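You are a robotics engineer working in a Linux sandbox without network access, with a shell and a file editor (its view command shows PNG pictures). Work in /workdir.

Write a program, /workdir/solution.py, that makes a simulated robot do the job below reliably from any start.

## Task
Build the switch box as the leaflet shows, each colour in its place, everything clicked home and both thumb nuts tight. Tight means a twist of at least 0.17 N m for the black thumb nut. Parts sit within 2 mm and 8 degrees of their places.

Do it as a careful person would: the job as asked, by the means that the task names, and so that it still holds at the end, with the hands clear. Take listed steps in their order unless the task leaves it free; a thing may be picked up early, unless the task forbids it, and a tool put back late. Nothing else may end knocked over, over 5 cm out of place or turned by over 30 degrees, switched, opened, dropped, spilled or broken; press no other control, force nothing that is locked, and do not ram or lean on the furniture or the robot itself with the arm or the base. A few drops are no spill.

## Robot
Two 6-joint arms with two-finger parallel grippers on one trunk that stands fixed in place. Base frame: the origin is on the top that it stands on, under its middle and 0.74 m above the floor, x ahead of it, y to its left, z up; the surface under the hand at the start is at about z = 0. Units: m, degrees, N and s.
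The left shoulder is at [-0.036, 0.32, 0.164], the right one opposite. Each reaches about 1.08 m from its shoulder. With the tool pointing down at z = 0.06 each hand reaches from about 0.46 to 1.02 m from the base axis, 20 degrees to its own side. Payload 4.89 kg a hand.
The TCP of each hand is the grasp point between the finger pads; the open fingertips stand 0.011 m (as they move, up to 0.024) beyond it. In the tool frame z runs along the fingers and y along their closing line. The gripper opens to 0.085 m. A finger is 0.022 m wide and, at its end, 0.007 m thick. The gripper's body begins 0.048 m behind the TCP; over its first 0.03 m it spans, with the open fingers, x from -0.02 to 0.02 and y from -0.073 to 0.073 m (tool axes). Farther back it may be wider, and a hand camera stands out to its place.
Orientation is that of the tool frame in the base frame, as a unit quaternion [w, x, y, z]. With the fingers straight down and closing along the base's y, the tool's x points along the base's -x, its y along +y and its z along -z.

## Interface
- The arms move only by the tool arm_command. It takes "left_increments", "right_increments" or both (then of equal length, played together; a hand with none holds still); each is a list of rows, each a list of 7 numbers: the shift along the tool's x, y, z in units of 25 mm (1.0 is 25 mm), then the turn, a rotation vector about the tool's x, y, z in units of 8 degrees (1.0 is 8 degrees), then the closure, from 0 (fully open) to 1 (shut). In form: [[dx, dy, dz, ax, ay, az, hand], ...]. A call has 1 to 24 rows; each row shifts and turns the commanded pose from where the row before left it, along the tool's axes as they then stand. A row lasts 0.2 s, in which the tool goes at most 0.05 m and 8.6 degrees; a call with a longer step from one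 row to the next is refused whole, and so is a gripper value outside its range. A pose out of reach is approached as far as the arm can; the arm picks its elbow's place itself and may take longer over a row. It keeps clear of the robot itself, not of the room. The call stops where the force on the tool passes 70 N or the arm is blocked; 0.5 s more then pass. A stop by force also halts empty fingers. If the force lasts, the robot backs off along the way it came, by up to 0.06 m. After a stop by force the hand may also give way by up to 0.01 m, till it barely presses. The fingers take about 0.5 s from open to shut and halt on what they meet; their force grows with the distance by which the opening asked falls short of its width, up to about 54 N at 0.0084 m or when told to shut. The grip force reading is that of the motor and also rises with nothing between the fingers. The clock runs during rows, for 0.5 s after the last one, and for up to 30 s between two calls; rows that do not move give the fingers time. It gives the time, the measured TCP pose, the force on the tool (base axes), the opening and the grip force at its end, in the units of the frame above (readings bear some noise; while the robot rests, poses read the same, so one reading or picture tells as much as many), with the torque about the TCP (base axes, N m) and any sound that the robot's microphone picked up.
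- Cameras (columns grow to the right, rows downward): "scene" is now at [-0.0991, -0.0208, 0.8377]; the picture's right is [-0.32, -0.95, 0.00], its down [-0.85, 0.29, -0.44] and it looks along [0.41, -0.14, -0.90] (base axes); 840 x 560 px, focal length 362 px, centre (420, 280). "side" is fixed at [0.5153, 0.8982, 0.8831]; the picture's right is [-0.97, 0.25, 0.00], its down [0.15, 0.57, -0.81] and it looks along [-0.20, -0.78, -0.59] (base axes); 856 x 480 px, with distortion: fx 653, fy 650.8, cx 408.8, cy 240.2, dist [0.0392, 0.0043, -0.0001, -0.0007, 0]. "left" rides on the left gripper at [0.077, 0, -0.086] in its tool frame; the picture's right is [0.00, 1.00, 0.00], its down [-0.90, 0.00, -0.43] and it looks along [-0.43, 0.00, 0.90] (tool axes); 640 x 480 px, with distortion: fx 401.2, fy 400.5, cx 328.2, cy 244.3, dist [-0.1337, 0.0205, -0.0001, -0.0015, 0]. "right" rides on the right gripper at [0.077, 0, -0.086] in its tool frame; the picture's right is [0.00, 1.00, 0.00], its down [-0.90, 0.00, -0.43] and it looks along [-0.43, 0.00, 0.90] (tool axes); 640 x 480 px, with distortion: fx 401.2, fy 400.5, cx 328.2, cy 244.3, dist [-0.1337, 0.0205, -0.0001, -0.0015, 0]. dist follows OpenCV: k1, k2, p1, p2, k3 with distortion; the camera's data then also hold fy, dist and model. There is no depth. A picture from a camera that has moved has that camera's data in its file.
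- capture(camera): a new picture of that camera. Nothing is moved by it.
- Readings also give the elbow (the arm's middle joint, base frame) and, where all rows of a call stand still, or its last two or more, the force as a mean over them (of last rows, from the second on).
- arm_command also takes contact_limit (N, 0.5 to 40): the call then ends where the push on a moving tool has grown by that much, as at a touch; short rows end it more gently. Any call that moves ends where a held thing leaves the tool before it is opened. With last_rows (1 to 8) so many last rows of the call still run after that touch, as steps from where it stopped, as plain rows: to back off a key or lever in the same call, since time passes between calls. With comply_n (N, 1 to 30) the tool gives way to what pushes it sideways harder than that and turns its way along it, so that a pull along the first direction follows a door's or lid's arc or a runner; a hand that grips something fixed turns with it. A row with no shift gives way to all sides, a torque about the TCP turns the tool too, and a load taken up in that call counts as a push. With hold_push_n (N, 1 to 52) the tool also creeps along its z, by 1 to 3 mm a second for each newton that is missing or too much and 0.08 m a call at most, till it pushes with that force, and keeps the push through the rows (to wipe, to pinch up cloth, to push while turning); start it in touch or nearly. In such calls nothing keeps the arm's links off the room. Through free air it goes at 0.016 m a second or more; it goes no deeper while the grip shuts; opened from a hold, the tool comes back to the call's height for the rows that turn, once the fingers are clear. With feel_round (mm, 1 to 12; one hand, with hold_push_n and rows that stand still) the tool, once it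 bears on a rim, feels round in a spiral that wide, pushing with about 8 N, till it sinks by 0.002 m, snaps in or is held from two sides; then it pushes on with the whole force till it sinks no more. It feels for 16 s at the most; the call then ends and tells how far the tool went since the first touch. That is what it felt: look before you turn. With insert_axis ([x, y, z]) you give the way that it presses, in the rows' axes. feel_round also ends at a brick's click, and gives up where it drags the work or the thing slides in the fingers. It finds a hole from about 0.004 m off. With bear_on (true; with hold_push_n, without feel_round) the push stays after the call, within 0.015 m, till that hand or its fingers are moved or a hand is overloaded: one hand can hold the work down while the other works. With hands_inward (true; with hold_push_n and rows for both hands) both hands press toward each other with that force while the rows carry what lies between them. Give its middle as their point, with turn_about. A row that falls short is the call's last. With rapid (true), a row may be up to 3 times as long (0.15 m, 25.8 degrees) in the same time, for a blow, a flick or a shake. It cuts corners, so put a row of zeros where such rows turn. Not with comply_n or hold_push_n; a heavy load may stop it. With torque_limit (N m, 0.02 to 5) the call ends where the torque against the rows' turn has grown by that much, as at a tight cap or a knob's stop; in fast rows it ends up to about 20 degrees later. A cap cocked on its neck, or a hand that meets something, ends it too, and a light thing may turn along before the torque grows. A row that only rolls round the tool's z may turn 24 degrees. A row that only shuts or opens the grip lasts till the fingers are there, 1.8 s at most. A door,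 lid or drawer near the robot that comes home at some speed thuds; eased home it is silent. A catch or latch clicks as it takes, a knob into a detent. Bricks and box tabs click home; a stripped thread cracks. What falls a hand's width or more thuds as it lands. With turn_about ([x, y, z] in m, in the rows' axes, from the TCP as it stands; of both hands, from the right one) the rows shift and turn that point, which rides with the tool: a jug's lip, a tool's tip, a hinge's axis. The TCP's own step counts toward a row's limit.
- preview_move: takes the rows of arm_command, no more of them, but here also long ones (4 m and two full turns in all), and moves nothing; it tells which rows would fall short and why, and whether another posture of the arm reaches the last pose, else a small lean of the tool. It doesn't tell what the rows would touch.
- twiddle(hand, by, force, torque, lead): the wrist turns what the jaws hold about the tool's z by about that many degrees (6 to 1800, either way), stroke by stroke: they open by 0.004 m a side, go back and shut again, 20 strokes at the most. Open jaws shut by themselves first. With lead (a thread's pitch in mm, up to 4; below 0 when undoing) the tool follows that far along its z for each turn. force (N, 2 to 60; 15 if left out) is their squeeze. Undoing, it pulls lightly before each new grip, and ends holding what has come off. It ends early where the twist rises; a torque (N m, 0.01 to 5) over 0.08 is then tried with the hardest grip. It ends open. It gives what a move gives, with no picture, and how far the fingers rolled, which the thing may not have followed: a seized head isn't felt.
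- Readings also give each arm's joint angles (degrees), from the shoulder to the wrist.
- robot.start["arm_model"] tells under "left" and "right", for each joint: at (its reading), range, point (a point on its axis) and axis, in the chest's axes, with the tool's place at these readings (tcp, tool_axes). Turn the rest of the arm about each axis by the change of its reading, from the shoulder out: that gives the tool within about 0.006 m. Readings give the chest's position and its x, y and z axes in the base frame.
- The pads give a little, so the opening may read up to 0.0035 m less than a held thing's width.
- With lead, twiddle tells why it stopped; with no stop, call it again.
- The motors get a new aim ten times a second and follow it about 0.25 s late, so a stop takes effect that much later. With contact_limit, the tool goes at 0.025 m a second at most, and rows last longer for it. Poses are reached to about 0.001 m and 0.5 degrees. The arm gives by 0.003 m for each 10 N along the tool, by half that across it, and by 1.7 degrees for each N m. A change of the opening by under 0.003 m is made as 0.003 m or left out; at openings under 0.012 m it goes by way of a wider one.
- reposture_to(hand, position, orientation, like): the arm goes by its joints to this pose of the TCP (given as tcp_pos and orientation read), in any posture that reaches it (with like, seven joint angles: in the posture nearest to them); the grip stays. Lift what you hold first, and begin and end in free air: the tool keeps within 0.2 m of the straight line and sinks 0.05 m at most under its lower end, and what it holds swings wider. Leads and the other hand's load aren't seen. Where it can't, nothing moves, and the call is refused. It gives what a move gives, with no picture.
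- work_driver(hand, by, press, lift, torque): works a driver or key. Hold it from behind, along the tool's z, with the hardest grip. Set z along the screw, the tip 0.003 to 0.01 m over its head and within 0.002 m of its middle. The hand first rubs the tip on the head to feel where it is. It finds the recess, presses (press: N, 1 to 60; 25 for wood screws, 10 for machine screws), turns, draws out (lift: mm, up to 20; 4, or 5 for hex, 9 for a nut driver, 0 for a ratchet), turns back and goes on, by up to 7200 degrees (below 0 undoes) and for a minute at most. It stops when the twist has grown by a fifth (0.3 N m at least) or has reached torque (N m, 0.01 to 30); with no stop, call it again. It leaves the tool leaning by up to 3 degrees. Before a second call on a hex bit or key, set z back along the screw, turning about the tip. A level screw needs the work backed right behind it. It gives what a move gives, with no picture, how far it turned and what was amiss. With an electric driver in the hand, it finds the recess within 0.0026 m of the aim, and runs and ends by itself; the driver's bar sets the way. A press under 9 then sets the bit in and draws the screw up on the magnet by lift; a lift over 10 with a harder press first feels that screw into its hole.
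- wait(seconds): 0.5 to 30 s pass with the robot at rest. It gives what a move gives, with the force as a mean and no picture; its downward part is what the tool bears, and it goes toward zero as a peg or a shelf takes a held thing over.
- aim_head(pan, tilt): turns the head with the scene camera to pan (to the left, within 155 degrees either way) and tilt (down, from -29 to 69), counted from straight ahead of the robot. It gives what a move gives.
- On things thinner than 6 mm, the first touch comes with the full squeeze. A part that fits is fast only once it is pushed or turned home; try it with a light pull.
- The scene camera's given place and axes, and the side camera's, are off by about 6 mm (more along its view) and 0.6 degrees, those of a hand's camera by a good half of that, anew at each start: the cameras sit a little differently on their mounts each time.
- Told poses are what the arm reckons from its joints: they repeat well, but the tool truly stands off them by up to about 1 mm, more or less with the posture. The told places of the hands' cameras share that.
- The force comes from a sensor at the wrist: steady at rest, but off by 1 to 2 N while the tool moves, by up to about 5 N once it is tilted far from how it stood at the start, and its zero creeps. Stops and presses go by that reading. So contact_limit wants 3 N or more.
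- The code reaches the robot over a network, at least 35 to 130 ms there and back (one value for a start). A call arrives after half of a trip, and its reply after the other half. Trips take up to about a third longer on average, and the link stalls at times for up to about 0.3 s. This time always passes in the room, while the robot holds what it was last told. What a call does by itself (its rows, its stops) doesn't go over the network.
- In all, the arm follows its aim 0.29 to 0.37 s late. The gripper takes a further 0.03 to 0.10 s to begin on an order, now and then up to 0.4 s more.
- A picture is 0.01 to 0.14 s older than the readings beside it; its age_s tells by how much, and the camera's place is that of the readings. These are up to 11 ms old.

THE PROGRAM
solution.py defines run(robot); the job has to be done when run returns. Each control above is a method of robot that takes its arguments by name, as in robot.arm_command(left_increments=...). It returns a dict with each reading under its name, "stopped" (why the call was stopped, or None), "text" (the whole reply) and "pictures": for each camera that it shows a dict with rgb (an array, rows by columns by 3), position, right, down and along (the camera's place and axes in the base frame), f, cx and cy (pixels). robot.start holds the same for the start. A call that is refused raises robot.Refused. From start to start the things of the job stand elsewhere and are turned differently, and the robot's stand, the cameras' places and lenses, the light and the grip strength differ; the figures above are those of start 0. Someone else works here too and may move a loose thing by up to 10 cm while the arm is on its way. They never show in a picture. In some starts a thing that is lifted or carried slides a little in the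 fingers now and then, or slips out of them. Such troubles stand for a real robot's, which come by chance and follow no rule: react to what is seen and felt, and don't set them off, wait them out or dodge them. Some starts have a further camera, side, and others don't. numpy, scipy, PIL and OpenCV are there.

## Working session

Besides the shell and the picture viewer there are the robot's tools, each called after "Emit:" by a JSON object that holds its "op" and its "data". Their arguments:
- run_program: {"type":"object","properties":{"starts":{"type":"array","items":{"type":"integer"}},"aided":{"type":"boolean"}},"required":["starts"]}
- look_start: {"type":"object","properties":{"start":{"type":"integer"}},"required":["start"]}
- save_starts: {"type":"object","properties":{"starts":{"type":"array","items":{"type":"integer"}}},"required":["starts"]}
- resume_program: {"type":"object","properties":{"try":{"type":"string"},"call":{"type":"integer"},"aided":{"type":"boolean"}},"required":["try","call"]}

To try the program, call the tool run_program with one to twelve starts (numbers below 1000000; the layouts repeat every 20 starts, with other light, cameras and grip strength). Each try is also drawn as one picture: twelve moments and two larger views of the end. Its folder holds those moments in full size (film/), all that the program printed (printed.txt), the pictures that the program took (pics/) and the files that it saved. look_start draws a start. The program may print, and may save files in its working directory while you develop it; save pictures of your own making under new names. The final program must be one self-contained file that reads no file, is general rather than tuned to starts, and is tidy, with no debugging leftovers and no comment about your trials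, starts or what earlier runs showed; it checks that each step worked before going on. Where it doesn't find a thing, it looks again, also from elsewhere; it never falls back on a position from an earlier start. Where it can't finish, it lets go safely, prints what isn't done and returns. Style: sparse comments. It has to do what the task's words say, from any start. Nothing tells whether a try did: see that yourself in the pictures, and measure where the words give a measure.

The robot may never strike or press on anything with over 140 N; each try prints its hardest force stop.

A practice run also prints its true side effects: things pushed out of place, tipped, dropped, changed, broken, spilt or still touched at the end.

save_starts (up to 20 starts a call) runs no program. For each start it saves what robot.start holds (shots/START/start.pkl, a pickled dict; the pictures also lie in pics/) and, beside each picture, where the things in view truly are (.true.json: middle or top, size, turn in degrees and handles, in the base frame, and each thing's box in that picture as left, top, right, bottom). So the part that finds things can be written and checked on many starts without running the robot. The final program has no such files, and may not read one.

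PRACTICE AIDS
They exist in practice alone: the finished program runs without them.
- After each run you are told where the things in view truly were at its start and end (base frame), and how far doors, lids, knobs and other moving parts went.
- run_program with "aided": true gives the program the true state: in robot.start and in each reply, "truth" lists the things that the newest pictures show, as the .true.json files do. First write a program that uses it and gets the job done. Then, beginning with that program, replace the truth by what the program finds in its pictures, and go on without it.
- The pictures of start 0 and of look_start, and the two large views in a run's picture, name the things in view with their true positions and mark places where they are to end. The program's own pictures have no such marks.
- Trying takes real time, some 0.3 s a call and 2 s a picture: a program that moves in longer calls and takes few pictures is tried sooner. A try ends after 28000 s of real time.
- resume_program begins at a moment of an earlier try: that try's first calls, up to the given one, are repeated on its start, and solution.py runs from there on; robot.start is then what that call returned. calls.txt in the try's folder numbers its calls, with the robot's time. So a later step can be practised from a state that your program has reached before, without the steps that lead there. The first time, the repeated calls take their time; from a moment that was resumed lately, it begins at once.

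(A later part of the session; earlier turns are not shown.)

```bash
cd /workdir && cat src/g_bench.py src/h_grasp.py
```

```text
# ---------------------------------------------------------------- looking

SURVEY = {'left': [(0.42, 0.12), (0.47, 0.4), (0.22, 0.25), (0.15, 0.05), (0.33, -0.05), (0.14, -0.17), (0.3, -0.27)],
          'right': [(0.15, -0.62), (0.35, -0.6), (0.53, -0.42), (0.27, -0.45), (0.13, -0.27), (0.32, -0.22), (0.52, -0.17)]}
RING = np.array([turn(Z, a) @ X for a in range(0, 360, 30)] + [0 * X])


class Bench(Cell):
    """The things of the job and where they are."""

    def __init__(self, robot):
        super().__init__(robot)
        self.chassis, self.cover, self.tray = Thing('chassis', CHASSIS), Thing('cover', COVER, seat=(0, 0, PLATE)), Thing('tray', TRAY)
        self.chassis.placed = True
        self.parts = make_parts()
        self.things = [self.chassis, self.cover, self.tray, *self.parts]
        self.mat = None

    @property
    def base(self):
        """What the next part goes onto."""
        return self.cover if self.cover.placed else self.chassis

    def set_base(self, T):
        box = T @ inv(self.base.seat)
        for thing in self.things:
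            if thing.placed:
                thing.T = box @ thing.seat

    def home(self, thing):
        return self.chassis.T @ thing.seat

    def stands(self):
        return [t for t in (self.tray, self.chassis, self.cover) if t.T is not None and t.grip is None]

    def look(self, hand, points, distance, ways=None, costs=0.0, opening=None, then=(), beside=()):
        """A picture of the points from the handiest of many viewpoints, from above unless ways are given.

        Then are the poses that this hand takes next; beside those that the other one takes meanwhile.
        """
        if ways is None:
            ways = unit(Z + self.random.normal(size=(600, 3)) * self.random.uniform(0.02, 0.3, (600, 1)))
            costs = 4 * slant(ways, Z)
        sight = hand.mount[:3, :3] @ unit([0, -0.2, 1])
        R = axes(self.random.normal(size=ways.shape), -ways) @ axes(Y, sight).T
        eyes = points.mean(0) + distance * ways
        T = frame(R, eyes - R @ hand.mount[:3, 3])
        q = hand.linkage.inverse(T)
        costs = costs + effort(q, hand.linkage.inverse(then[0]) if len(then) else hand.joints)
        order = np.argsort(costs)[:np.isfinite(costs).sum()]
        width = hand.width if opening is None else opening
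        body, room, good = hand.body() + gripper(width), self.obstacles(), []
        for first in range(0, len(order), 60):
            some = order[first:first + 60]
            gap = self.free(hand, q[some], body, room)
            for pose in beside:
                gap = np.minimum(gap, self.mutual_gap(hand, q[some], body, hand.other.linkage.inverse(pose), hand.other.body()))
            good += list(some[gap > 0.003])
            if len(good) >= 25:
                break
        tall = room[room.c[:, 2] + room.reach()[:, 2] > points[:, 2].max() + 0.005]
        good = sorted(good[:25], key=lambda k: costs[k] + 300 * (hand.screens(q[k], width) + tall).hide(eyes[k], points).mean())
        for k in good[:3]:
            try:
                self.travel(hand, T[k], opening, then, 1, together=len(beside) > 0)
                return hand.picture()
            except Trouble:
                if hand.other.load is None and beside:
                    raise
        return None

    def overlook(self, spot, distance=0.4):
        """A wide picture of a spot, by an empty hand if one gets there."""
        for hand in sorted(self.hands, key=lambda h: (h.load is not None, abs(norm(spot[:2] - h.linkage.base[:2]) - 0.5))):
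            self.step_aside(hand.other, hand.joints[None], hand.body(), (0.15, 0.05))
            if view := self.look(hand, spot * [1, 1, 0] + 0.1 * RING, distance, opening=None if hand.load else 0.085):
                return view
        raise Trouble('no view')

    def survey(self):
        """Pictures of the whole bench."""
        views = []
        for hand in self.hands:
            clear = np.array([[10, 0, 100, 100, 90, 0], [60, 30, 70, 100, 90, 0]], float)
            if hand.other.joints[0] > -40:
                self.step_aside(hand.other, clear, hand.body(), (0.2, 0.1, 0.0))
            own = [self.look(hand, np.array([x, y, 0]) + 0.12 * RING, 0.42, opening=None if hand.load else opening)
                   for (x, y), opening in zip(SURVEY[hand.name], itertools.cycle((0.085, 0.05, 0.085, 0.02)))]
            own = [view for view in own if view]
            if hand.mat is None:
                hand.calibrate(own[:5])
            for view in own:
                view.T, view.mat = view.tool @ hand.mount, hand.mat
            views += own
        return views

    def find_stands(self, views):
        installed = self.clutter(*[t for t in self.things if not t.placed or t is self.base or t is self.chassis])
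        searches = [(self.chassis, 0.008, range(0, 180, 5), 0.7), (self.cover, DECK * MM, range(0, 180, 5), 0.7),
                    (self.tray, FOAM * MM, range(0, 180, 6), 0.3)]
        for thing, height, yaws, left in searches[self.cover.placed:]:
            if thing.grip is None:
                merit, T = find_large(thing.shape, views, height, yaws, high=(0.7, left), z=thing.placed * thing.seat[2, 3], clutter=installed)
                if merit > 0.3 and thing is self.base:
                    self.set_base(T)
                elif merit > 0.3:
                    thing.T = T

    def furnish(self, views):
        """Boxes for the wall, the leaflet and whatever else stands at the back; also where the mat is."""
        self.mat = Chart(views, (0, -0.8), (0.8, 0.7), 0.005, 0.0)
        merit, sheet = find_large(LEAFLET, views, 0, range(-12, 13, 3), (0.35, -0.5), pattern=Shape([('grey', block(0, 60, -210, 210, 0, 1))]))
        if merit < 0.25:
            return
        points = self.mat.points
        clear = ndimage.binary_opening(self.mat.clear > 0.4, np.ones((3, 3)))
        wall = np.percentile((clear * points[..., 0]).max(0), 90) / MM
        known = (abs(apply(inv(sheet), points)[..., 1]) < 0.22) | (floor(self.stands(), points, 0.02) > 0)
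        taken = ndimage.binary_opening(~clear & ~known, np.ones((9, 9))) & (points[..., 0] > 0.52)
        fronts = np.where(taken, points[..., 0], 1).min(0) / MM
        rows = [[fronts[k:k + 4].min() - 5, 1000, y - 5, y + 20, 0, 140] for k in range(0, len(fronts), 4) for y in [points[0, k, 1] / MM]]
        rows = [row for row in rows if row[0] < wall] + [[wall, 1000, -1500, 1500, 0, 1500], [400, 1000, 550, 1500, 0, 280],
                                                         [400, 1000, -1500, -800, 0, 280], [0, 400, 470, 1500, 0, 35]]
        slope = frame(turn(Y, np.degrees(np.arctan2(149, 257))))
        self.furniture = (Boxes.spans(rows) + Boxes.spans([-2, 120, -214, 214, 0, 300]).at(sheet @ slope)
                          + Boxes.spans([145, 300, -214, 214, 0, 260]).at(sheet))

    def spot_parts(self, parts, views, low, high, pitch, least=0.0, aloft=False):
        """Search an area for these parts; each takes its best candidate that no better one has claimed."""
        stands = [t for t in self.stands() if aloft or t is self.tray]
        chart = Chart(views, low, high, pitch, lambda p: floor(stands, p, 0.004) + 0.01)
        cells = np.moveaxis((chart.points[..., :2] - self.mat.low) / self.mat.pitch, -1, 0)
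        where = ndimage.map_coordinates(cv2.blur(self.mat.clear, (13, 13)), cells, order=0) > 0.3
        where |= floor(self.stands(), chart.points, 0.01) > 0
        where &= floor([t for t in self.stands() if t not in stands], chart.points, 0.002) == 0
        found, by_shape = [], {}
        for part in parts:
            if part.shape not in by_shape:
                count = 8 if part.kind in ('nut', 'relay', 'meter') else 5
                by_shape[part.shape] = candidates(part, views, chart, stands, where, count, least)
            found += [(merit, T, part) for merit, T in by_shape[part.shape]]
        taken, spotted = self.clutter(*parts, self.tray), {}
        for merit, T, part in sorted(found, key=lambda f: -f[0]):
            boxes = part.shape.boxes.at(T)
            if part not in spotted and boxes.gaps(taken).min() > -0.0035:
                spotted[part] = merit, T
                taken += boxes
        return spotted

    def take_stock(self, thorough=False):
        """Look over the whole bench and find all that is still loose."""
        views = self.survey()
        self.find_stands(views)
        if self.chassis.T is None or self.cover.T is None:
            raise Trouble('the chassis or the cover is not in sight')
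        if self.mat is None:
            self.furnish(views)
        loose = [part for part in self.parts if not part.placed and part.grip is None]
        spotted = self.spot_parts(loose, views, (0, -0.72), (0.68, 0.46), 0.002, 0.0 if thorough else 0.9, thorough)
        for part in loose:
            merit, T = spotted.get(part, (0, None))
            part.T = T if merit > 0.12 else None

    def locate(self, thing, views, reach, least=0.3):
        """Find a thing within reach of where it was; tells whether it is there."""
        low, high = thing.centre[:2] - reach, thing.centre[:2] + reach
        if thing is self.cover:
            merit, T = find_large(COVER, views, DECK * MM, range(0, 180, 5), low - 0.15, high + 0.15)
        else:
            merit, T = self.spot_parts([thing], views, low, high, 0.001 if reach < 0.06 else 0.0015, aloft=True).get(thing, (0, None))
            again = refine(views, thing.shape, thing.T, LOOSE)
            merit, T = max((merit, T), (0.9 * again[0], again[1]), key=lambda f: f[0])
        if merit > least:
            thing.T = T
        return merit > least

    def search(self, thing):
        """Look for a thing that is not where it was, first from above that place and then everywhere."""
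        if thing.T is not None:
            view = self.overlook(thing.centre)
            if self.tray.T is not None and norm(thing.centre - self.tray.centre) < 0.15:
                merit, T = find_large(TRAY, [view], FOAM * MM, range(0, 180, 6), self.tray.centre[:2] - 0.25, self.tray.centre[:2] + 0.25)
                self.tray.T = T if merit > 0.5 else self.tray.T
            if self.locate(thing, [view], 0.16):
                return
        self.take_stock(thorough=True)
        if thing.T is None:
            raise Trouble('it is not in sight')

    def register(self, view, spread=(2, 2, 1.5, 0.3, 0.3, 1)):
        """The pose of the base as this picture has it, and the share of its edges met."""
        screens = view.screens + self.clutter(self.chassis, self.base, *[p for p in self.parts[:5] if self.cover.placed])
        screens = sum((hand.body().at(hand.pose)[len(gripper(0)):] for hand in self.hands), screens)
        wide = int(2 + spread[0] / norm(view.eye - self.base.centre))
        return fit([(view, self.base.shape, np.eye(4), screens)], self.base.T, spread, wide)

    def track(self, view):
        """Keep up with the box, which slides a little under each push and may have been moved."""
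        T, share = self.register(view, (6, 6, 1, 0.3, 0.3, 3))
        if share < 0.45:
            views = [view, self.overlook(self.base.centre)]
            self.find_stands(views)
            raise Trouble('the box is not where it was')
        self.set_base(T)


# ---------------------------------------------------------------- choosing grips

# For setting each kind in: the closing line, the width there, the height of the fingertips on the thing, how far
# above its seat it meets the rim and how far above it the fingers have to let go (mm).
Fit = collections.namedtuple('Fit', 'across width tips entry stop')
FITS = {'fuse': Fit(X, 4.9, 6.8, 6.4, 0), 'relay': Fit(Y, 15, 12.5, 7.3, 0), 'cover': Fit(Y, 56, 36, 13.2, 0),
        'nut': Fit(Y, 24.7, 7, 10.8, 4), 'meter': Fit(Y, 28.9, -4, 19, 5), 'rocker': Fit(Y, 20.9, -4, 14, 5),
        'lamp': Fit(Y, 10.7, 3.2, 17.1, 0)}
Pick = collections.namedtuple('Pick', 'hand grip width opening')


def spins(thing, step=90):
    """The turns that leave a thing as it is."""
    return [frame(turn(Z, a)) for a in (range(0, 360, step) if thing.round else [0])]


def final_grips(thing, step=90):
    """Poses of a thing in the tool frame from which it can be set in."""
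    way = FITS[thing.kind]
    tools = [frame(axes(k * way.across, -Z), (way.tips * MM + tip(way.width * MM)) * Z) for k in ((1,) if thing.round else (1, -1))]
    return [inv(spin @ tool) for spin in spins(thing, step) for tool in tools]


def squared(thing, T, line):
    """The same pose of a round thing, with its y axis as near to the line as can be."""
    return frame(axes(line + 1e-6 * T[:3, 1], T[:3, 2]), T[:3, 3]) if thing.round else T


def centred(thing, grip):
    """A grip as flat pads force it: square to the closing line and in its middle."""
    grip = squared(thing, grip, Y)
    line = grip[:3, np.argmax(abs(grip[1, :3]))]
    R = expm(cross(line * np.sign(line[1]), Y)) @ grip[:3, :3]
    return frame(R, apply(grip, thing.shape.middle) * [1, 0, 1] - R @ thing.shape.middle)


def pinch(thing, R, tips):
    """Width and bearing area for pads with axes R whose ends lie at tips, all in the thing's frame."""
    k = int(abs(R[1, 1]) > abs(R[0, 1]))
    boxes = thing.shape.boxes
    boxes = boxes[boxes.h.min(1) > 0.0006]
    pitch, low, high = thing.shape.radius / 40, thing.shape.points.min(0), thing.shape.points.max(0)
    u, z = np.meshgrid(np.arange(low[1 - k], high[1 - k], pitch), np.arange(low[2], high[2], pitch))
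    u, z = u.reshape(-1, 1), z.reshape(-1, 1)
    half = np.sqrt(np.maximum(boxes.h[:, k] ** 2 - thing.round * u ** 2, 0))
    thick = 2 * (half * (abs(u - boxes.c[:, 1 - k]) < boxes.h[:, 1 - k]) * (abs(z - boxes.c[:, 2]) < boxes.h[:, 2])).max(1)
    points = (u * np.eye(3)[1 - k] + z * Z)[thick > 0] @ R
    thick, tips = thick[thick > 0], tips @ R
    inside = np.minimum(0.011 - abs(points[:, 0] - tips[:, :1]), tips[:, 2:] - points[:, 2])
    width = (thick * (inside > -0.001)).max(1)
    return width.round(4), ((inside > 0.0003) & (thick > width[:, None] - 0.0003)).sum(1) * pitch ** 2


def room_between(thing, grips, width, final):
    """Room between the hands while one takes the thing from the other, for each grip of the giver."""
    span = FITS[thing.kind].width * MM
    taker = (gripper(span) + gripper(span + 0.01)).at([backed(inv(final), by) for by in (0, 0.03, 0.06)])
    return (gripper(width) + gripper(width + 0.01)).room(inv(grips), taker, 0.003)


class Planner(Bench):
    """Which hand takes a thing, how, and where the hands meet."""

    def reachable(self, hand, T, body, room):
        """Whether the arm can come to T along the tool's axis, whatever the other arm has to do for it."""
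        q = hand.linkage.inverse(np.array([T, backed(T, 0.05)]))
        return bool(np.isfinite(q).all() and self.arm_gap(hand, q, body, room).min() > -0.004
                    and any(self.mutual_gap(hand, q, body, still, gripper(0.05)).min() > -0.005 for still in PARKED[::3]))

    def seat_pose(self, hand, thing, grip):
        """The tool pose that brings a thing in this grip home, or None."""
        way, room = FITS[thing.kind], self.obstacles(thing)
        body = gripper(way.width * MM) + gripper(way.width * MM + 0.004)
        T = self.home(thing) @ np.array(spins(thing, 30 if thing.kind == 'nut' else 90)) @ inv(grip)
        gaps = (gripper(way.width * MM + 0.004)[:6] + body.grown(-0.003)).room(moved(T, (way.stop + 1) * MM * Z), room, 0.003)
        q = hand.linkage.inverse(T)
        costs = effort(q, hand.joints) + (thing.kind == 'nut') * 2 * abs(q[:, 5]) - 1e5 * gaps
        for k in np.argsort(costs)[:np.isfinite(costs).sum()]:
            if gaps[k] > -0.001 and all(self.reachable(hand, moved(T[k], up * Z), body, room) for up in (0, 0.04)):
                return T[k]
        return None

    def suits(self, hand, thing):
        """Whether the thing can be set in as this hand holds it."""
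        way, tool = FITS[thing.kind], inv(thing.grip)
        ends = apply(tool, [(k * 0.011, 0, tip(way.width * MM)) for k in (-1, 1)]) / MM
        return (slant(tool[:3, 2], -Z) < 15 and abs(hand.width / MM - way.width) < 3.6 and abs(tool[:3, 1] @ way.across) > 0.98
                and -5 < ends[:, 2].min() - way.tips < 3.5 and self.seat_pose(hand, thing, thing.grip) is not None)

    def choose(self, thing, grips, widths, scores):
        """Of these grips those that a hand can take where the thing lies, the best first."""
        room = self.obstacles(thing)
        solid, T = room.widened(0.001) + TABLE, thing.T @ inv(grips)
        options = []
        for width in set(widths):
            which = np.flatnonzero(widths == width)
            for spare, bonus in ((0.025 if width > 0.05 else 0.011, 0), (0.005, -0.5)):
                body = gripper(width) + gripper(min(width + spare, 0.085))
                gaps = np.minimum(body.room(T[which], solid, 0.001), body.room(backed(T[which], 0.02), solid, 0.001))
                near = body.room(T[which], room, 0.006)
                for hand in self.hands:
                    q = hand.linkage.inverse(T[which])
                    costs = effort(q, hand.joints) / 400 + 3 * np.maximum(0.35 - norm(T[which, :2, 3] - hand.linkage.base[:2]), 0)
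                    options += [(scores[k] + bonus + 30 * n - cost, Pick(hand, grips[k], width, min(width + spare, 0.085)))
                                for k, gap, n, cost in zip(which, gaps, near, costs) if gap > 0.0002 and np.isfinite(cost)]
                which = which[gaps <= 0.0002]
                if not len(which):
                    break
        failed = collections.Counter()
        for _, pick in sorted(options, key=lambda option: -option[0]):
            key = pick.hand, pick.grip[:3, :3].round(2).tobytes()
            if failed[key] < 3 and self.reachable(pick.hand, thing.T @ inv(pick.grip), gripper(pick.opening), room):
                yield pick
            failed[key] += 1

    def side_grips(self, thing, tilt):
        """Grips from above for a thing as it lies, tilted so far about the closing line; with their widths and areas."""
        T = thing.T
        up, lowest = T[2, :3], apply(T, thing.shape.points)[:, 2].min()
        out = []
        for line, lean in itertools.product((X, Y), {tilt, -tilt}):
            if abs(line @ up) < 0.6:
                R = turn(line, lean) @ axes(cross(up, line), line)[:, [1, 2, 0]]
                R = R if R[:, 2] @ up < 0 else R * [-1, 1, -1]
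                offsets = np.arange(-1, 1, 0.04) * (thing.shape.radius + 0.006)
                tips = thing.shape.middle + offsets[:, None] * R[:, 0]
                spare = apply(T, tips)[:, 2] - lowest - 0.0004 - abs(up @ R) @ (0.011, 0.0075 + thing.shape.size @ line / 2, 0)
                backs = np.array([0, 1, 2.5, 5, 8, 12, 16]) * MM * max(1, thing.shape.radius / 0.04)
                tips = (tips + (spare / -(up @ R[:, 2]) - backs[:, None])[..., None] * R[:, 2]).reshape(-1, 3)
                width, area = pinch(thing, R, tips)
                depth = tips @ R[:, 2] - (thing.shape.points @ R[:, 2]).min()
                good = (area > 7e-6) & (width < 0.07) & (depth < 0.036)
                tools = frame(R, tips[good] - tip(width[good])[:, None] * R[:, 2])
                out += [(inv(tools @ frame(turn(Z, roll))), width[good], area[good]) for roll in (0, 180)]
        return [np.concatenate(column) for column in zip(*out)] if out else (np.zeros((0, 4, 4)), np.zeros(0), np.zeros(0))

    def plan(self, thing, steepest=30):
        """A pick that leads to the seat at once or by way of the other hand."""
        if thing.round:
            thing.T = squared(thing, thing.T, cross(Z, thing.T[:3, 2]))
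        if thing.T[2, 2] > 0.75:
            finals = np.array(final_grips(thing, 15))
            level = -abs((thing.T @ inv(finals))[:, 2, 1])
            for pick in self.choose(thing, finals, np.full(len(finals), FITS[thing.kind].width * MM), level):
                if self.seat_pose(pick.hand, thing, pick.grip) is not None:
                    return pick
        for tilt in range(0, steepest + 1, 15) if thing is not self.cover else ():
            grips, widths, areas = self.side_grips(thing, tilt)
            gaps = np.full(len(grips), -1.0)
            for width, final in itertools.product(set(widths), final_grips(thing)):
                gaps[widths == width] = np.maximum(gaps[widths == width], room_between(thing, grips[widths == width], width, final))
            good = gaps > 0.0012
            for pick in itertools.islice(self.choose(thing, grips[good], widths[good], (np.log(areas) + 150 * gaps)[good]), 9):
                if self.meeting(pick.hand, thing, pick.grip, pick.width):
                    return pick
        return None

    def any_pick(self, thing):
        """The best pick there is: failing a planned one, a firm one for moving the thing elsewhere."""
        if pick := self.plan(thing):
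            return pick
        for tilt in (0, 15, 30, 45):
            grips, widths, areas = self.side_grips(thing, tilt)
            for pick in self.choose(thing, grips, widths, np.log(areas) - 30 * abs(grips[:, 0] @ [*thing.shape.middle, 1])):
                return pick
        return None

    def meeting(self, giver, thing, grip, width, least=0.0011):
        """Where the other hand can take over: the giver's pose and the taker's grip, or None."""
        taker, room = giver.other, self.obstacles(thing)
        held, empty = gripper(width + 0.01), gripper(FITS[thing.kind].width * MM + 0.012)
        options = []
        for final in final_grips(thing):
            gap = room_between(thing, grip[None], width, final)[0]
            if gap > least and self.seat_pose(taker, thing, final) is not None:
                relative = grip @ inv(final)
                toward = -giver.linkage.side * Y + self.random.normal(size=(1500, 3)) * [0.5, 0, 0.2]
                R = axes(self.random.normal(size=toward.shape), toward) @ axes(X + 0.37 * Y, Z - relative[:3, 2] + 1e-3 * Y).T
                places = self.random.uniform((0.18, -0.25, 0.09), (0.42, 0.25, 0.24), toward.shape)
                T = frame(R, places - R @ grip[:3, 3])
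                mine, theirs, back = giver.linkage.inverse(T), taker.linkage.inverse(T @ relative), taker.linkage.inverse(backed(T @ relative, 0.06))
                costs = (effort(mine, giver.joints) + effort(back, taker.joints) + 0 * theirs[:, 0] + 1000 * places[:, 2] - 3e4 * gap
                         + 200 * np.maximum(T[:, 2, 2], (T @ relative)[:, 2, 2]) + 150 * over(self.chassis, places, 0.04))
                options += [(costs[k], T[k], final, mine[k], np.array([theirs[k], back[k]])) for k in np.flatnonzero(np.isfinite(costs))]
        for _, T, final, mine, theirs in sorted(options, key=lambda option: option[0])[:60]:
            if (self.mutual_gap(taker, theirs, empty, mine, held, False).min() > 0 and self.free(giver, mine[None], held, room)[0] > 0
                    and self.free(taker, theirs, empty, room).min() > 0):
                return T, final
        return None

    def handy_at(self, thing, T):
        """Whether a thing could be picked straight from above if it lay at T."""
        before, thing.T = thing.T, T
        pick, thing.T = self.plan(thing, 0), before
        return pick is not None

    def resting_places(self, hand, thing):
        """Tool poses that stand the held thing on a clear spot of the mat, in one of its steady stances if that can be."""
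        room, body = self.obstacles(), gripper(min(hand.width + 0.012, 0.085))
        spots = self.mat.points[ndimage.binary_erosion(self.mat.clear > 0.4, np.ones((9, 9)))]
        spots = spots[self.random.integers(len(spots), size=500)]
        spots = spots[np.argsort(norm(spots - (0.32, 0, 0)) - 4 * np.minimum(room.distance(spots) - thing.shape.radius, 0.05))[:20]]
        ups = [stance[2] for stance, _, _ in thing.stances] or [Z]
        ups += [turn(Z, a) @ up for up in ups * thing.round for a in (90, 180, 270)]
        for up in [up for up in ups if slant(up, -thing.grip[2, :3]) < 55] + [thing.T[2, :3]]:
            for x, y, _ in spots:
                stance = axes(X + 0.37 * Y + 0.2 * Z, up).T
                T = np.array([thing.resting(turn(Z, yaw) @ stance, x, y, 0) for yaw in range(0, 360, 30)]) @ inv(thing.grip)
                sunk = max(-body.room(T[0], TABLE)[0], 0)
                T = moved(T, sunk * Z)
                costs = effort(hand.linkage.inverse(T), hand.joints) + np.where(hand.body().room(T, room) > 0.008, 0, np.nan)
                if sunk < 0.004:
                    yield from itertools.islice((T[k] for k in np.argsort(costs)[:np.isfinite(costs).sum()] if self.reachable(hand, T[k], body, room)), 1)

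    def drags(self, thing):
        """Ways to draw a thing into the open under a shut fingertip: the hand, its pose on the thing and the shift."""
        room, boxes = self.obstacles(thing), thing.shape.boxes
        shifts = (RING[:-1] * np.array([0.025, 0.05, 0.075])[:, None, None]).reshape(-1, 3)
        level = boxes.grown(-0.0015).room(moved(thing.T, shifts * np.linspace(0.15, 1, 8)[:, None, None]), room + MAST).reshape(8, -1).min(0)
        ends = thing.centre + shifts
        space = np.minimum((room[room.c[:, 2] + room.reach()[:, 2] > thing.centre[2]] + MAST).distance(ends), 0.06)
        costs = 0.3 * norm(shifts) - space + np.maximum(0.16 - norm(ends[:, :2]), 0)
        shifts = [shifts[k] for k in np.argsort(costs) if level[k] > 0]
        shifts = sorted(shifts[:6], key=lambda shift: not self.handy_at(thing, moved(thing.T, shift))) + shifts[6:]
        spot = np.r_[thing.centre[:2], apply(thing.T, thing.shape.points)[:, 2].max()]
        for shift, tilt in itertools.product(shifts, (0, 20, -20, 40, -40)):
            R = np.array([turn(Z, yaw) @ DOWN @ turn(Y, tilt) for yaw in range(0, 360, 20)])
            T = frame(R, spot - R @ (-0.01 * np.sign(tilt), 0, tip(0)))
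            gaps = gripper(0).room(moved(T[:, None], np.linspace(0, 1, 5)[:, None] * shift - 0.001 * Z), room, 0.01).reshape(len(T), -1).min(1)
            for k, hand in itertools.product(np.argsort(-gaps)[:(gaps > 0.002).sum()], self.hands):
                if all(self.reachable(hand, pose, gripper(0), room) for pose in (T[k], moved(T[k], shift))):
                    yield hand, T[k], shift
```

```bash
cd /workdir && cat dev/trace.py dev/log.sh; dev/log.sh 021_start24 95 128 "" 200 | head -90
```

```text
import pickle,time,copy,os,traceback
np.set_printoptions(suppress=True,precision=2,linewidth=200)
MOVES=open('moves.pkl','wb'); LOG=open('log.txt','w')
S=dict(calls=0,depth=0,truth={},n=0,bench=None)
def say(*a): print('%6.1f #%d '%(S['bench'].last['clock'],S['calls'])+' '*S['depth']+' '.join(str(x) for x in a),flush=True,file=LOG)
def six(T): return np.r_[T[:3,3]*1000,np.degrees(logm(T[:3,:3]))].round(2)
def short(v):
    if isinstance(v,(Hand,Thing)): return v.name
    if isinstance(v,Pick): return 'pick %s w%.1f o%.1f tilt%.0f p%s'%(v.hand.name,v.width*1e3,v.opening*1e3,slant((S['thing'].T@inv(v.grip))[:3,2],-Z),(v.grip[:3,3]*1e3).round(1))
    if isinstance(v,(bool,np.bool_,type(None))): return str(v)
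    if isinstance(v,(float,np.floating)): return '%.3f'%v
    if isinstance(v,tuple): return '('+','.join(short(x) for x in v)+')'
    if isinstance(v,np.ndarray) and v.shape==(4,4): return str((v[:3,3]*1e3).round(1))
    return type(v).__name__
def wrap(cls,name,quiet=False):
    f=getattr(cls,name)
    def g(self,*a,**k):
        t=time.process_time(); S['depth']+=1
        try: r=f(self,*a,**k)
        except Trouble as e:
            S['depth']-=1; say(name,*[x.name for x in a if isinstance(x,(Hand,Thing))],'TROUBLE',e); raise
        S['depth']-=1
        if not quiet or not r: say(name,*[x.name for x in a if isinstance(x,(Hand,Thing))],'->',short(r),'cpu %.1f'%(time.process_time()-t))
        return r
    setattr(cls,name,g)
def overlay(items,tag,scale=3,box=55):
    ims=[]
    for view,pairs in items:
        c=view.project(apply(pairs[0][1],pairs[0][0].middle)); r=max(box,int(pairs[0][0].radius*420/norm(view.eye-pairs[0][1][:3,3]))); sc=scale*box/r
        M=np.array([[sc,0,-(c[0]-r)*sc],[0,sc,-(c[1]-r)*sc]]); im=cv2.warpAffine(view.rgb,M,(2*box*scale,2*box*scale),flags=cv2.INTER_CUBIC)
        im=np.clip(im*(120/view.mat[1]),0,255).astype(np.uint8)
        for (shape,T,screens),col in zip(pairs,((255,0,255),(255,255,0))):
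            p,_,w=outline(view,shape,T,screens)
            for q in (view.project(apply(T,p))-(c-r))*sc*16: cv2.circle(im,(int(q[0]),int(q[1])),11,col,-1,cv2.LINE_AA,4)
        ims.append(im)
    im=np.hstack(ims); cv2.putText(im,'%d %s'%(S['calls'],tag),(2,13),0,.5,(255,255,255),1); os.makedirs('ov',exist_ok=True)
    cv2.imwrite('ov/%04d_%s.jpg'%(S['calls'],tag.replace(' ','_')),im[...,::-1],[1,92])
_call=Cell.call
def call(self,name,**k):
    S['calls']+=1; r=_call(self,name,**k)
    if name=='capture': S['shot']=S.get('shot',0)+1
    if name=='arm_command':
        h=self.hands['right_increments' in k]; pickle.dump((S['calls'],h.name,k,r,h.pose,h.joints,h.force,h.width),MOVES); MOVES.flush()
    for t in self.last.get('truth') or []: S['truth'][t['name']+(str(np.round(t['centre'][:2],1)) if 'nut' in t['name'] else '')]=t
    extra=[l[:110] for l in self.last['text'].split('\n') if l.startswith(('heard','fingers rolled')) or 'fell short' in l or 'fall short' in l]
    if r and 'changed by as much' not in r or extra: say('  !',(r or '')[:130],*extra)
    return r
Cell.call=call
_gauge=Assembler.gauge
def gauge(self,hand,views,parents=None,*a,**k):
    th=hand.load; before=th.grip.copy(); m=_gauge(self,hand,views,parents,*a,**k); P=parents or [hand.pose]*len(views)
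    d=np.r_[(apply(th.grip,th.shape.middle)-apply(before,th.shape.middle))*1000,np.degrees(logm(th.grip[:3,:3]@before[:3,:3].T))].round(2)
    say('gauge',hand.name,len(views),'merit %.2f'%m,'change',d,'w %.1f'%(hand.width*1e3))
    overlay([(v,[(th.shape,p@th.grip,v.screens+self.clutter())]+([(self.base.shape,p@inv(hand.pose)@self.base.T,v.screens+hand.body().at(p))] if parents else [])) for v,p in zip(views,P)],'gauge '+th.name)
    return m
Assembler.gauge=gauge
_confirm=Assembler.confirm
def confirm(self,thing,first,last):
    before=thing.centre; r=_confirm(self,thing,first,last)
    say('confirm',r,'merit %.2f %.2f'%tuple(refine([v],thing.shape,thing.T,(1,1,1,1,1,1))[0] for v in(first,last)),'change',((thing.centre-before)*1e3).round(1),'at',(thing.centre*1e3).round(1),'low %.1f'%(apply(thing.T,thing.shape.points)[:,2].min()*1e3),'up',thing.T[2,:3].round(2))
    overlay([(v,[(thing.shape,thing.T,None)]) for v in(first,last)],'confirm '+thing.name); return r
Assembler.confirm=confirm
_spot=Bench.spot_parts
def spot_parts(self,parts,*a,**k):
    r=_spot(self,parts,*a,**k); say('spot',*['%s %.2f'%(p.name[:1]+p.kind,r[p][0] if p in r else 0) for p in parts]); return r
Bench.spot_parts=spot_parts
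_reg=Bench.register
def register(self,view,*a):
    T,s=_reg(self,view,*a); say('register %.2f'%s,six(inv(self.base.T)@T)); return T,s
Bench.register=register
_left=Assembler.left_to_go
def left_to_go(self,hand,T):
    r=_left(self,hand,T); say('left %.2f'%r,'side',((hand.pose-T)[:2,3]@self.chassis.T[:2,:2]*1e3).round(2),'F',hand.force); return r
Assembler.left_to_go=left_to_go
_bear=Assembler.bear_down
def bear_down(self,hand,most,lowest):
    log=[]; f=hand.follow
    def follow(*a,**k):
        n=self.snaps; r=f(*a,**k); log.append('%.1f:%.0f%s'%((hand.pose[2,3]-lowest)*1e3,hand.force[2],'*'*(self.snaps>n))); return r
    hand.follow=follow
    try: return _bear(self,hand,most,lowest)
    finally: del hand.follow; say('bear',*log)
Assembler.bear_down=bear_down
for n in 'yields any_pick drag pick_up hand_over put_down search take_stock enter press screw_down'.split(): wrap(Assembler,n)
for n in 'look meeting locate suits step_aside adjusted drive'.split(): wrap(Assembler,n,True)
wrap(Hand,'calibrate')
_set_in=Assembler.set_in
def set_in(self,thing):
    S['thing']=thing
    mat=copy.copy(self.mat); mat.spectrum=mat.edges=mat.colour=None
    pickle.dump(dict(things=[{k:v for k,v in t.__dict__.items() if k not in('shape','stances','seen')} for t in self.things],furniture=self.furniture.__dict__,mat=mat.__dict__,
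        hands=[dict(mount=h.mount,mat=h.mat,aim=h.aim,opening=h.opening,span=h.span,load=h.load and h.load.name) for h in self.hands]),open('state%d.pkl'%S['calls'],'wb'))
    say('=====',thing.name,None if thing.T is None else (thing.centre*1e3).round(0))
    if thing.name==globals().get('UNTIL'): raise SystemExit
    if thing.placed: return
    _set_in(self,thing)
    if S['truth']:
        self.call('capture',camera='scene'); ch=[t for t in S['truth'].values() if 'chassis' in t['name']][0]; C=flat(*ch['centre'][:2],ch['yaw'])
        for t in self.last['truth']:
            if all(w in t['name'] for w in thing.name.replace('first','').replace('second','').split()): say('TRUE',(apply(inv(C),t['centre'])-apply(thing.seat,thing.shape.middle)).round(4)*1e3,t['yaw']-ch['yaw'],t['tilt'])
Assembler.set_in=set_in
def run(robot):
    b=S['bench']=Assembler(robot)
    try:
        if globals().get('RESUME'):
            st=pickle.load(open('/workdir/runs/%s/state%d.pkl'%RESUME,'rb')); S['calls']=RESUME[1]
            for t,d in zip(b.things,st['things']): t.__dict__.update(d)
            b.furniture=Boxes(**st['furniture']); b.mat=Chart.__new__(Chart); b.mat.__dict__.update(st['mat'])
            for h,d in zip(b.hands,st['hands']): h.__dict__.update(d); h.load=next((t for t in b.things if t.name==d['load']),None)
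            b.assemble()
        else: b.build()
    except SystemExit: pass
    except Exception: print(traceback.format_exc()); say(traceback.format_exc())
    say('END cpu %.0f'%time.process_time())
_twist=Assembler.twist
def twist(self,hand,*a):
    r=_twist(self,hand,*a); say('twist %.3f'%r,'F',hand.force,'j6 %.0f'%hand.joints[5],'z %.2f'%(hand.pose[2,3]*1e3)); return r
Assembler.twist=twist
_picture=Hand.picture
def picture(self):
    v=_picture(self); b=self.cell
    pickle.dump(dict(call=S['calls'],hand=self.name,png=cv2.imencode('.png',v.rgb)[1],view={k:(x.__dict__ if k=='screens' else x) for k,x in v.__dict__.items() if k not in('rgb','hand')},
        things=[(t.T,t.grip,t.placed) for t in b.things],hands=[(h.pose,h.width,h.joints,h.mount,h.load and h.load.name) for h in b.hands]),SHOTS); SHOTS.flush()
    return v
SHOTS=open('shots.pkl','wb'); Hand.picture=picture
#!/bin/bash
# log.sh run lo hi [grep] : compact log
R=$(ls -d /workdir/runs/$1* | tail -1); F=$R/log.txt; [ -f $F ] || F=$R/printed.txt
awk -v a=$2 -v b=$3 '{n=substr($2,2)+0} (n>=a && n<=b) || $2 !~ /^#/' $F | grep -E "${4:-.}" | sed -E 's/ cpu [0-9]\.[0-9]//; s/^ *[0-9.]+ #/#/; s/\[ +/[/g; s/ +\]/]/g' | tr -s ' ' | cut -c1-${5:-170}
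#95 register 0.75 [0.01 -1.12 0.43 -0.2 -0.02 0.4]
#95 gauge right 1 merit 0.34 change [0.05 0.01 -0.14 -0.05 0.34 0.04] w 5.2
#99 register 0.78 [-0.28 0.04 0.02 0.06 0.14 -0.05]
#99 register 0.85 [0.24 0.22 -0.16 0.43 0.05 -0.05]
#99 gauge right 2 merit 0.12 change [0. 0. 0. 0. 0. 0.] w 5.2
#103 left 7.52 side [-0.01 0.08] F [-0.4 0.2 0.7]
#105 yields right -> True
#105 enter right red fuse -> True
#109 bear 7.6:21 5.7:27 5.3:32 5.3:33
#122 bear 5.2:2 4.7:11 4.4:18 4.1:28 4.0:37 3.9:47 3.9:51 3.8:54
#123 left 2.65 side [-0.25 -0.16] F [0.2 0.8 2.]
#123 press right red fuse -> (False,2.648)
#124 ===== red fuse [225. 131. 21.]
#124 any_pick red fuse -> pick right w4.9 o15.9 tilt0 p[0. 0. 31.3]
#126 spot rfuse 0.52
#126 any_pick red fuse -> pick right w4.9 o15.9 tilt1 p[0. 0. 31.3]
```

```bash
cd /workdir && for r in 021_start22 021_start24 021_start27 020_start22 020_start23 019_start22 019_start24; do echo $r; dev/log.sh $r 0 320 "=====|bear|TRUE|gauge.* 2 |left " 150 | grep -v "gauge left 1" | head -44; done 2>/dev/null | cut -c1-130 | head -150
```

```text
021_start22
#34 ===== blue fuse [370. -292. 2.]
#50 gauge right 2 merit 0.56 change [0.03 0. 0. -0.21 0.5 -0.06] w 18.4
#66 left 7.80 side [-0.51 -0.54] F [0.8 0.1 0.7]
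#68 yields left -> False
#72 left 7.50 side [-0.41 -0.24] F [0.8 0. 0.6]
#74 yields left -> False
#78 left 7.00 side [-0.01 0.66] F [1. 0.3 -0.9]
#80 yields left -> True
#80 enter left blue fuse -> True
#82 bear 5.9:20 2.6:20*
#86 TRUE [0. 0. 0.1] 0.0 2
#86 ===== red fuse [362. 131. 2.]
#86 any_pick red fuse -> pick left w18.2 o29.2 tilt0 p[-6.4 -0. 22.9]
#88 any_pick red fuse -> pick left w18.2 o29.2 tilt0 p[-6.4 -0. 22.9]
#96 pick_up red fuse -> left
#97 suits left red fuse -> False
#101 gauge left 2 merit 0.64 change [-0.07 -0.01 0.15 0.01 0.01 0.13] w 18.4
#106 hand_over left red fuse -> True
#114 gauge right 2 merit 0.31 change [-0.39 -0.02 0.58 -0.08 0.21 0.05] w 4.8
#118 left 6.11 side [0.42 0.22] F [0.2 -0.2 -0.4]
#123 bear 5.5:16 4.3:24 1.2:23*
#127 TRUE [0. 0. 0.1] 0.0 1
#127 ===== yellow fuse [137. -111. 2.]
#127 any_pick yellow fuse -> pick left w18.2 o29.2 tilt0 p[-6.4 -0. 22.9]
#131 any_pick yellow fuse -> pick left w18.2 o29.2 tilt0 p[-6.4 -0. 22.9]
#140 pick_up yellow fuse -> left
#141 suits left yellow fuse -> False
#145 gauge left 2 merit 0.53 change [-0.32 -0.02 0.21 0.12 0.21 0.] w 18.4
#150 hand_over left yellow fuse -> True
#160 gauge right 2 merit 0.29 change [0.03 0.22 0.04 2.13 0.4 -0.37] w 4.8
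#164 left 6.50 side [0.07 -0.32] F [0.5 -0.1 -0.3]
#170 bear 6.7:19 5.0:26 3.5:28 1.3:28*
#174 TRUE [0. 0. 0.1] 0.0 1
#174 ===== brown fuse [372. 8. 2.]
#190 gauge right 2 merit 0.59 change [0.17 -0. -0.18 0.17 3.78 0.08] w 18.4
#205 left 7.27 side [-0.06 -0.07] F [0.3 0.1 0.4]
#207 yields left -> True
#207 enter left brown fuse -> True
#211 bear 7.3:22 5.3:27 4.9:30 4.5:33
#220 bear 5.3:3 4.9:14 4.4:22 2.0:26*
#221 left 0.32 side [-0.37 -0.9] F [0.2 0.1 0.6]
#221 press left brown fuse -> (True,0.320)
#223 TRUE [0. 1. 0.1] 0.0 1
#223 ===== relay [437. -28. 8.]
021_start24
#34 ===== blue fuse [258. 24. 2.]
#49 gauge right 2 merit 0.57 change [0.12 -0.04 -0.29 -0.19 0.69 0.04] w 18.3
#64 left 6.45 side [0.15 -0.24] F [-0.4 0.5 0.7]
#66 yields left -> True
#66 enter left blue fuse -> True
#68 bear 5.1:20 2.1:22*
#72 TRUE [-0.2 -0.1 0.1] 0.0 1
#72 ===== red fuse [471. -44. 2.]
#72 any_pick red fuse -> pick left w18.2 o29.2 tilt0 p[6.4 0. 22.9]
#74 any_pick red fuse -> pick left w18.2 o29.2 tilt0 p[6.4 0. 22.9]
#82 pick_up red fuse -> left
#83 suits left red fuse -> False
#87 gauge left 2 merit 0.65 change [-0.01 0. 0.08 0.14 0.57 0.04] w 18.3
#92 hand_over left red fuse -> True
#99 gauge right 2 merit 0.12 change [0. 0. 0. 0. 0. 0.] w 5.2
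#103 left 7.52 side [-0.01 0.08] F [-0.4 0.2 0.7]
#109 bear 7.6:21 5.7:27 5.3:32 5.3:33
#122 bear 5.2:2 4.7:11 4.4:18 4.1:28 4.0:37 3.9:47 3.9:51 3.8:54
#123 left 2.65 side [-0.25 -0.16] F [0.2 0.8 2.]
#124 ===== red fuse [225. 131. 21.]
#141 ===== red fuse [224. 131. 21.]
021_start27
#34 ===== blue fuse [525. -199. 2.]
#66 gauge right 2 merit 0.63 change [0.18 -0. -0.2 0.57 1.8 0.12] w 18.4
#79 gauge left 2 merit 0.24 change [-0.49 -0.08 0.81 -1.81 0.11 1.08] w 5.3
#83 left 6.62 side [-0.08 0.14] F [0.8 -0.3 -0.1]
#85 yields left -> True
#85 enter left blue fuse -> True
#88 bear 5.7:20 4.6:28 1.1:28*
#92 TRUE [-0.2 0.1 0.1] 0.0 2
#92 ===== red fuse [236. -247. 2.]
#92 any_pick red fuse -> pick left w18.8 o29.8 tilt0 p[-6.8 0. 22.8]
#95 any_pick red fuse -> pick left w18.8 o29.8 tilt0 p[-6.8 0. 22.8]
#103 pick_up red fuse -> left
#104 suits left red fuse -> False
#104 meeting left red fuse -> None
#104 hand_over left red fuse -> False
#109 put_down left -> None
#109 any_pick red fuse -> pick left w18.2 o29.2 tilt0 p[6.4 0. 22.9]
#111 any_pick red fuse -> pick left w18.2 o23.2 tilt0 p[6.4 0. 22.9]
#119 pick_up red fuse -> left
#120 suits left red fuse -> False
#124 gauge left 2 merit 0.69 change [0.16 0.01 -0.31 0.07 -0.98 -0.03] w 18.4
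#129 hand_over left red fuse -> True
#138 gauge right 2 merit 0.37 change [-0.29 -0.02 0.4 0.08 -0.28 0.06] w 4.8
#142 left 5.66 side [0.21 -0.38] F [0.3 0.3 -0.2]
#147 bear 5.4:17 4.0:24 1.4:25*
#151 TRUE [-0.9 -0.7 0.1] 0.0 1
#151 ===== yellow fuse [443. 128. 2.]
#166 gauge right 2 merit 0.52 change [0.16 0.01 -0.15 -0.25 -0.31 -0.02] w 18.4
#178 gauge left 2 merit 0.27 change [0.17 0.06 -0.25 0.07 0.09 -0.17] w 5.3
#182 left 6.23 side [-0.2 -0.07] F [0.5 0.1 0.1]
#184 yields left -> True
#184 enter left yellow fuse -> True
#186 bear 5.3:21 1.9:24*
#190 TRUE [-0.4 -0.8 0.1] 0.0 2
#190 ===== brown fuse [454. -5. 2.]
#205 gauge right 2 merit 0.56 change [0.13 -0.02 -0.1 -0.32 -0.31 0.06] w 18.4
#217 gauge left 2 merit 0.28 change [-0.31 0.1 0.42 1.43 0.18 0.24] w 5.3
#221 left 6.41 side [0.16 -0.14] F [-0.2 -0.2 0.7]
#223 yields left -> True
#223 enter left brown fuse -> True
#226 bear 5.6:24 4.4:30 4.2:33
#237 bear 5.0:4 4.6:15 4.3:24 4.1:36 3.8:48 3.6:54
#238 left 2.76 side [0.01 0.51] F [0.3 0.6 4.1]
#238 press left brown fuse -> (False,2.758)
020_start22
#34 ===== blue fuse [370. -292. 2.]
#51 gauge right 2 merit 0.55 change [-0.13 0.01 0.18 0.2 -0.15 0.07] w 18.4
#67 left 7.26 side [2.2 -0.24] F [0.6 0. 0.8]
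#69 left 7.26 side [2.2 -0.24] F [-0.2 0.4 3.6]
#70 left 7.26 side [2.2 -0.24] F [-0.8 1. 6.7]
#71 left 7.26 side [2.2 -0.14] F [-1.9 1.2 9.7]
#72 left 7.26 side [2.3 -0.14] F [-3. 2.1 15.5]
#73 left 7.26 side [2.4 -0.14] F [-4.1 2.5 18.5]
#78 left 7.46 side [-2.7 0.17] F [0.2 0. 0.4]
#81 left 7.36 side [0.6 0.36] F [0.3 0.6 0.7]
#84 left 7.16 side [-1.8 -0.03] F [0.5 0. 1.]
#87 left 7.46 side [0.11 3.46] F [0.5 0.3 1.]
#90 left 6.96 side [0.19 -3.34] F [0.5 -0.2 0.7]
#93 left 7.06 side [0.1 2.46] F [0.1 0.5 0.4]
#96 left 7.06 side [-0. -1.14] F [0.8 -0.2 0.2]
#99 left 7.36 side [1.2 -0.14] F [0.8 -0.3 0.]
#102 left 6.86 side [-0.7 -0.33] F [0.4 -0.2 0.2]
#105 left 7.96 side [0.5 1.76] F [0.2 -0.6 0.4]
#108 left 6.76 side [-0.1 -1.04] F [0.6 0.1 0.7]
#111 left 6.76 side [0.3 -0.04] F [0.7 0.2 0.8]
#114 left 7.96 side [0.3 0.36] F [0.5 -1.3 0.]
#117 left 6.96 side [-0.2 0.46] F [0.7 0.1 1.1]
#119 left 6.96 side [-0.2 0.46] F [0.1 0.8 3.6]
#120 left 6.66 side [-0.2 0.56] F [-0.3 0.7 5.5]
#121 left 5.86 side [-0.1 0.86] F [-0.9 1.3 7.7]
#122 left 5.76 side [0. 0.76] F [1.4 1.8 9.]
#123 left 5.56 side [0. 0.76] F [0.9 1.8 11.2]
#124 left 5.26 side [0.1 0.76] F [0.1 2.3 14.9]
#125 left 4.96 side [0.2 0.76] F [-0.5 3. 17.8]
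#126 left 4.16 side [0.1 0.56] F [-0.4 2.6 18.5]
#127 left 3.66 side [0.3 0.66] F [-1.2 2.5 22.5]
020_start23
#34 ===== blue fuse [350. 27. 2.]
#50 gauge right 2 merit 0.52 change [0.08 0.03 -0.02 0.09 -0.69 0.2] w 18.5
#64 gauge left 2 merit 0.29 change [-0.63 -0. 0.75 -0.01 -0.39 -0.1] w 5.3
#68 left 6.64 side [2.95 0.39] F [0.4 -1.1 0.5]
#70 left 6.64 side [2.97 0.3] F [0.1 -0.6 3.]
```

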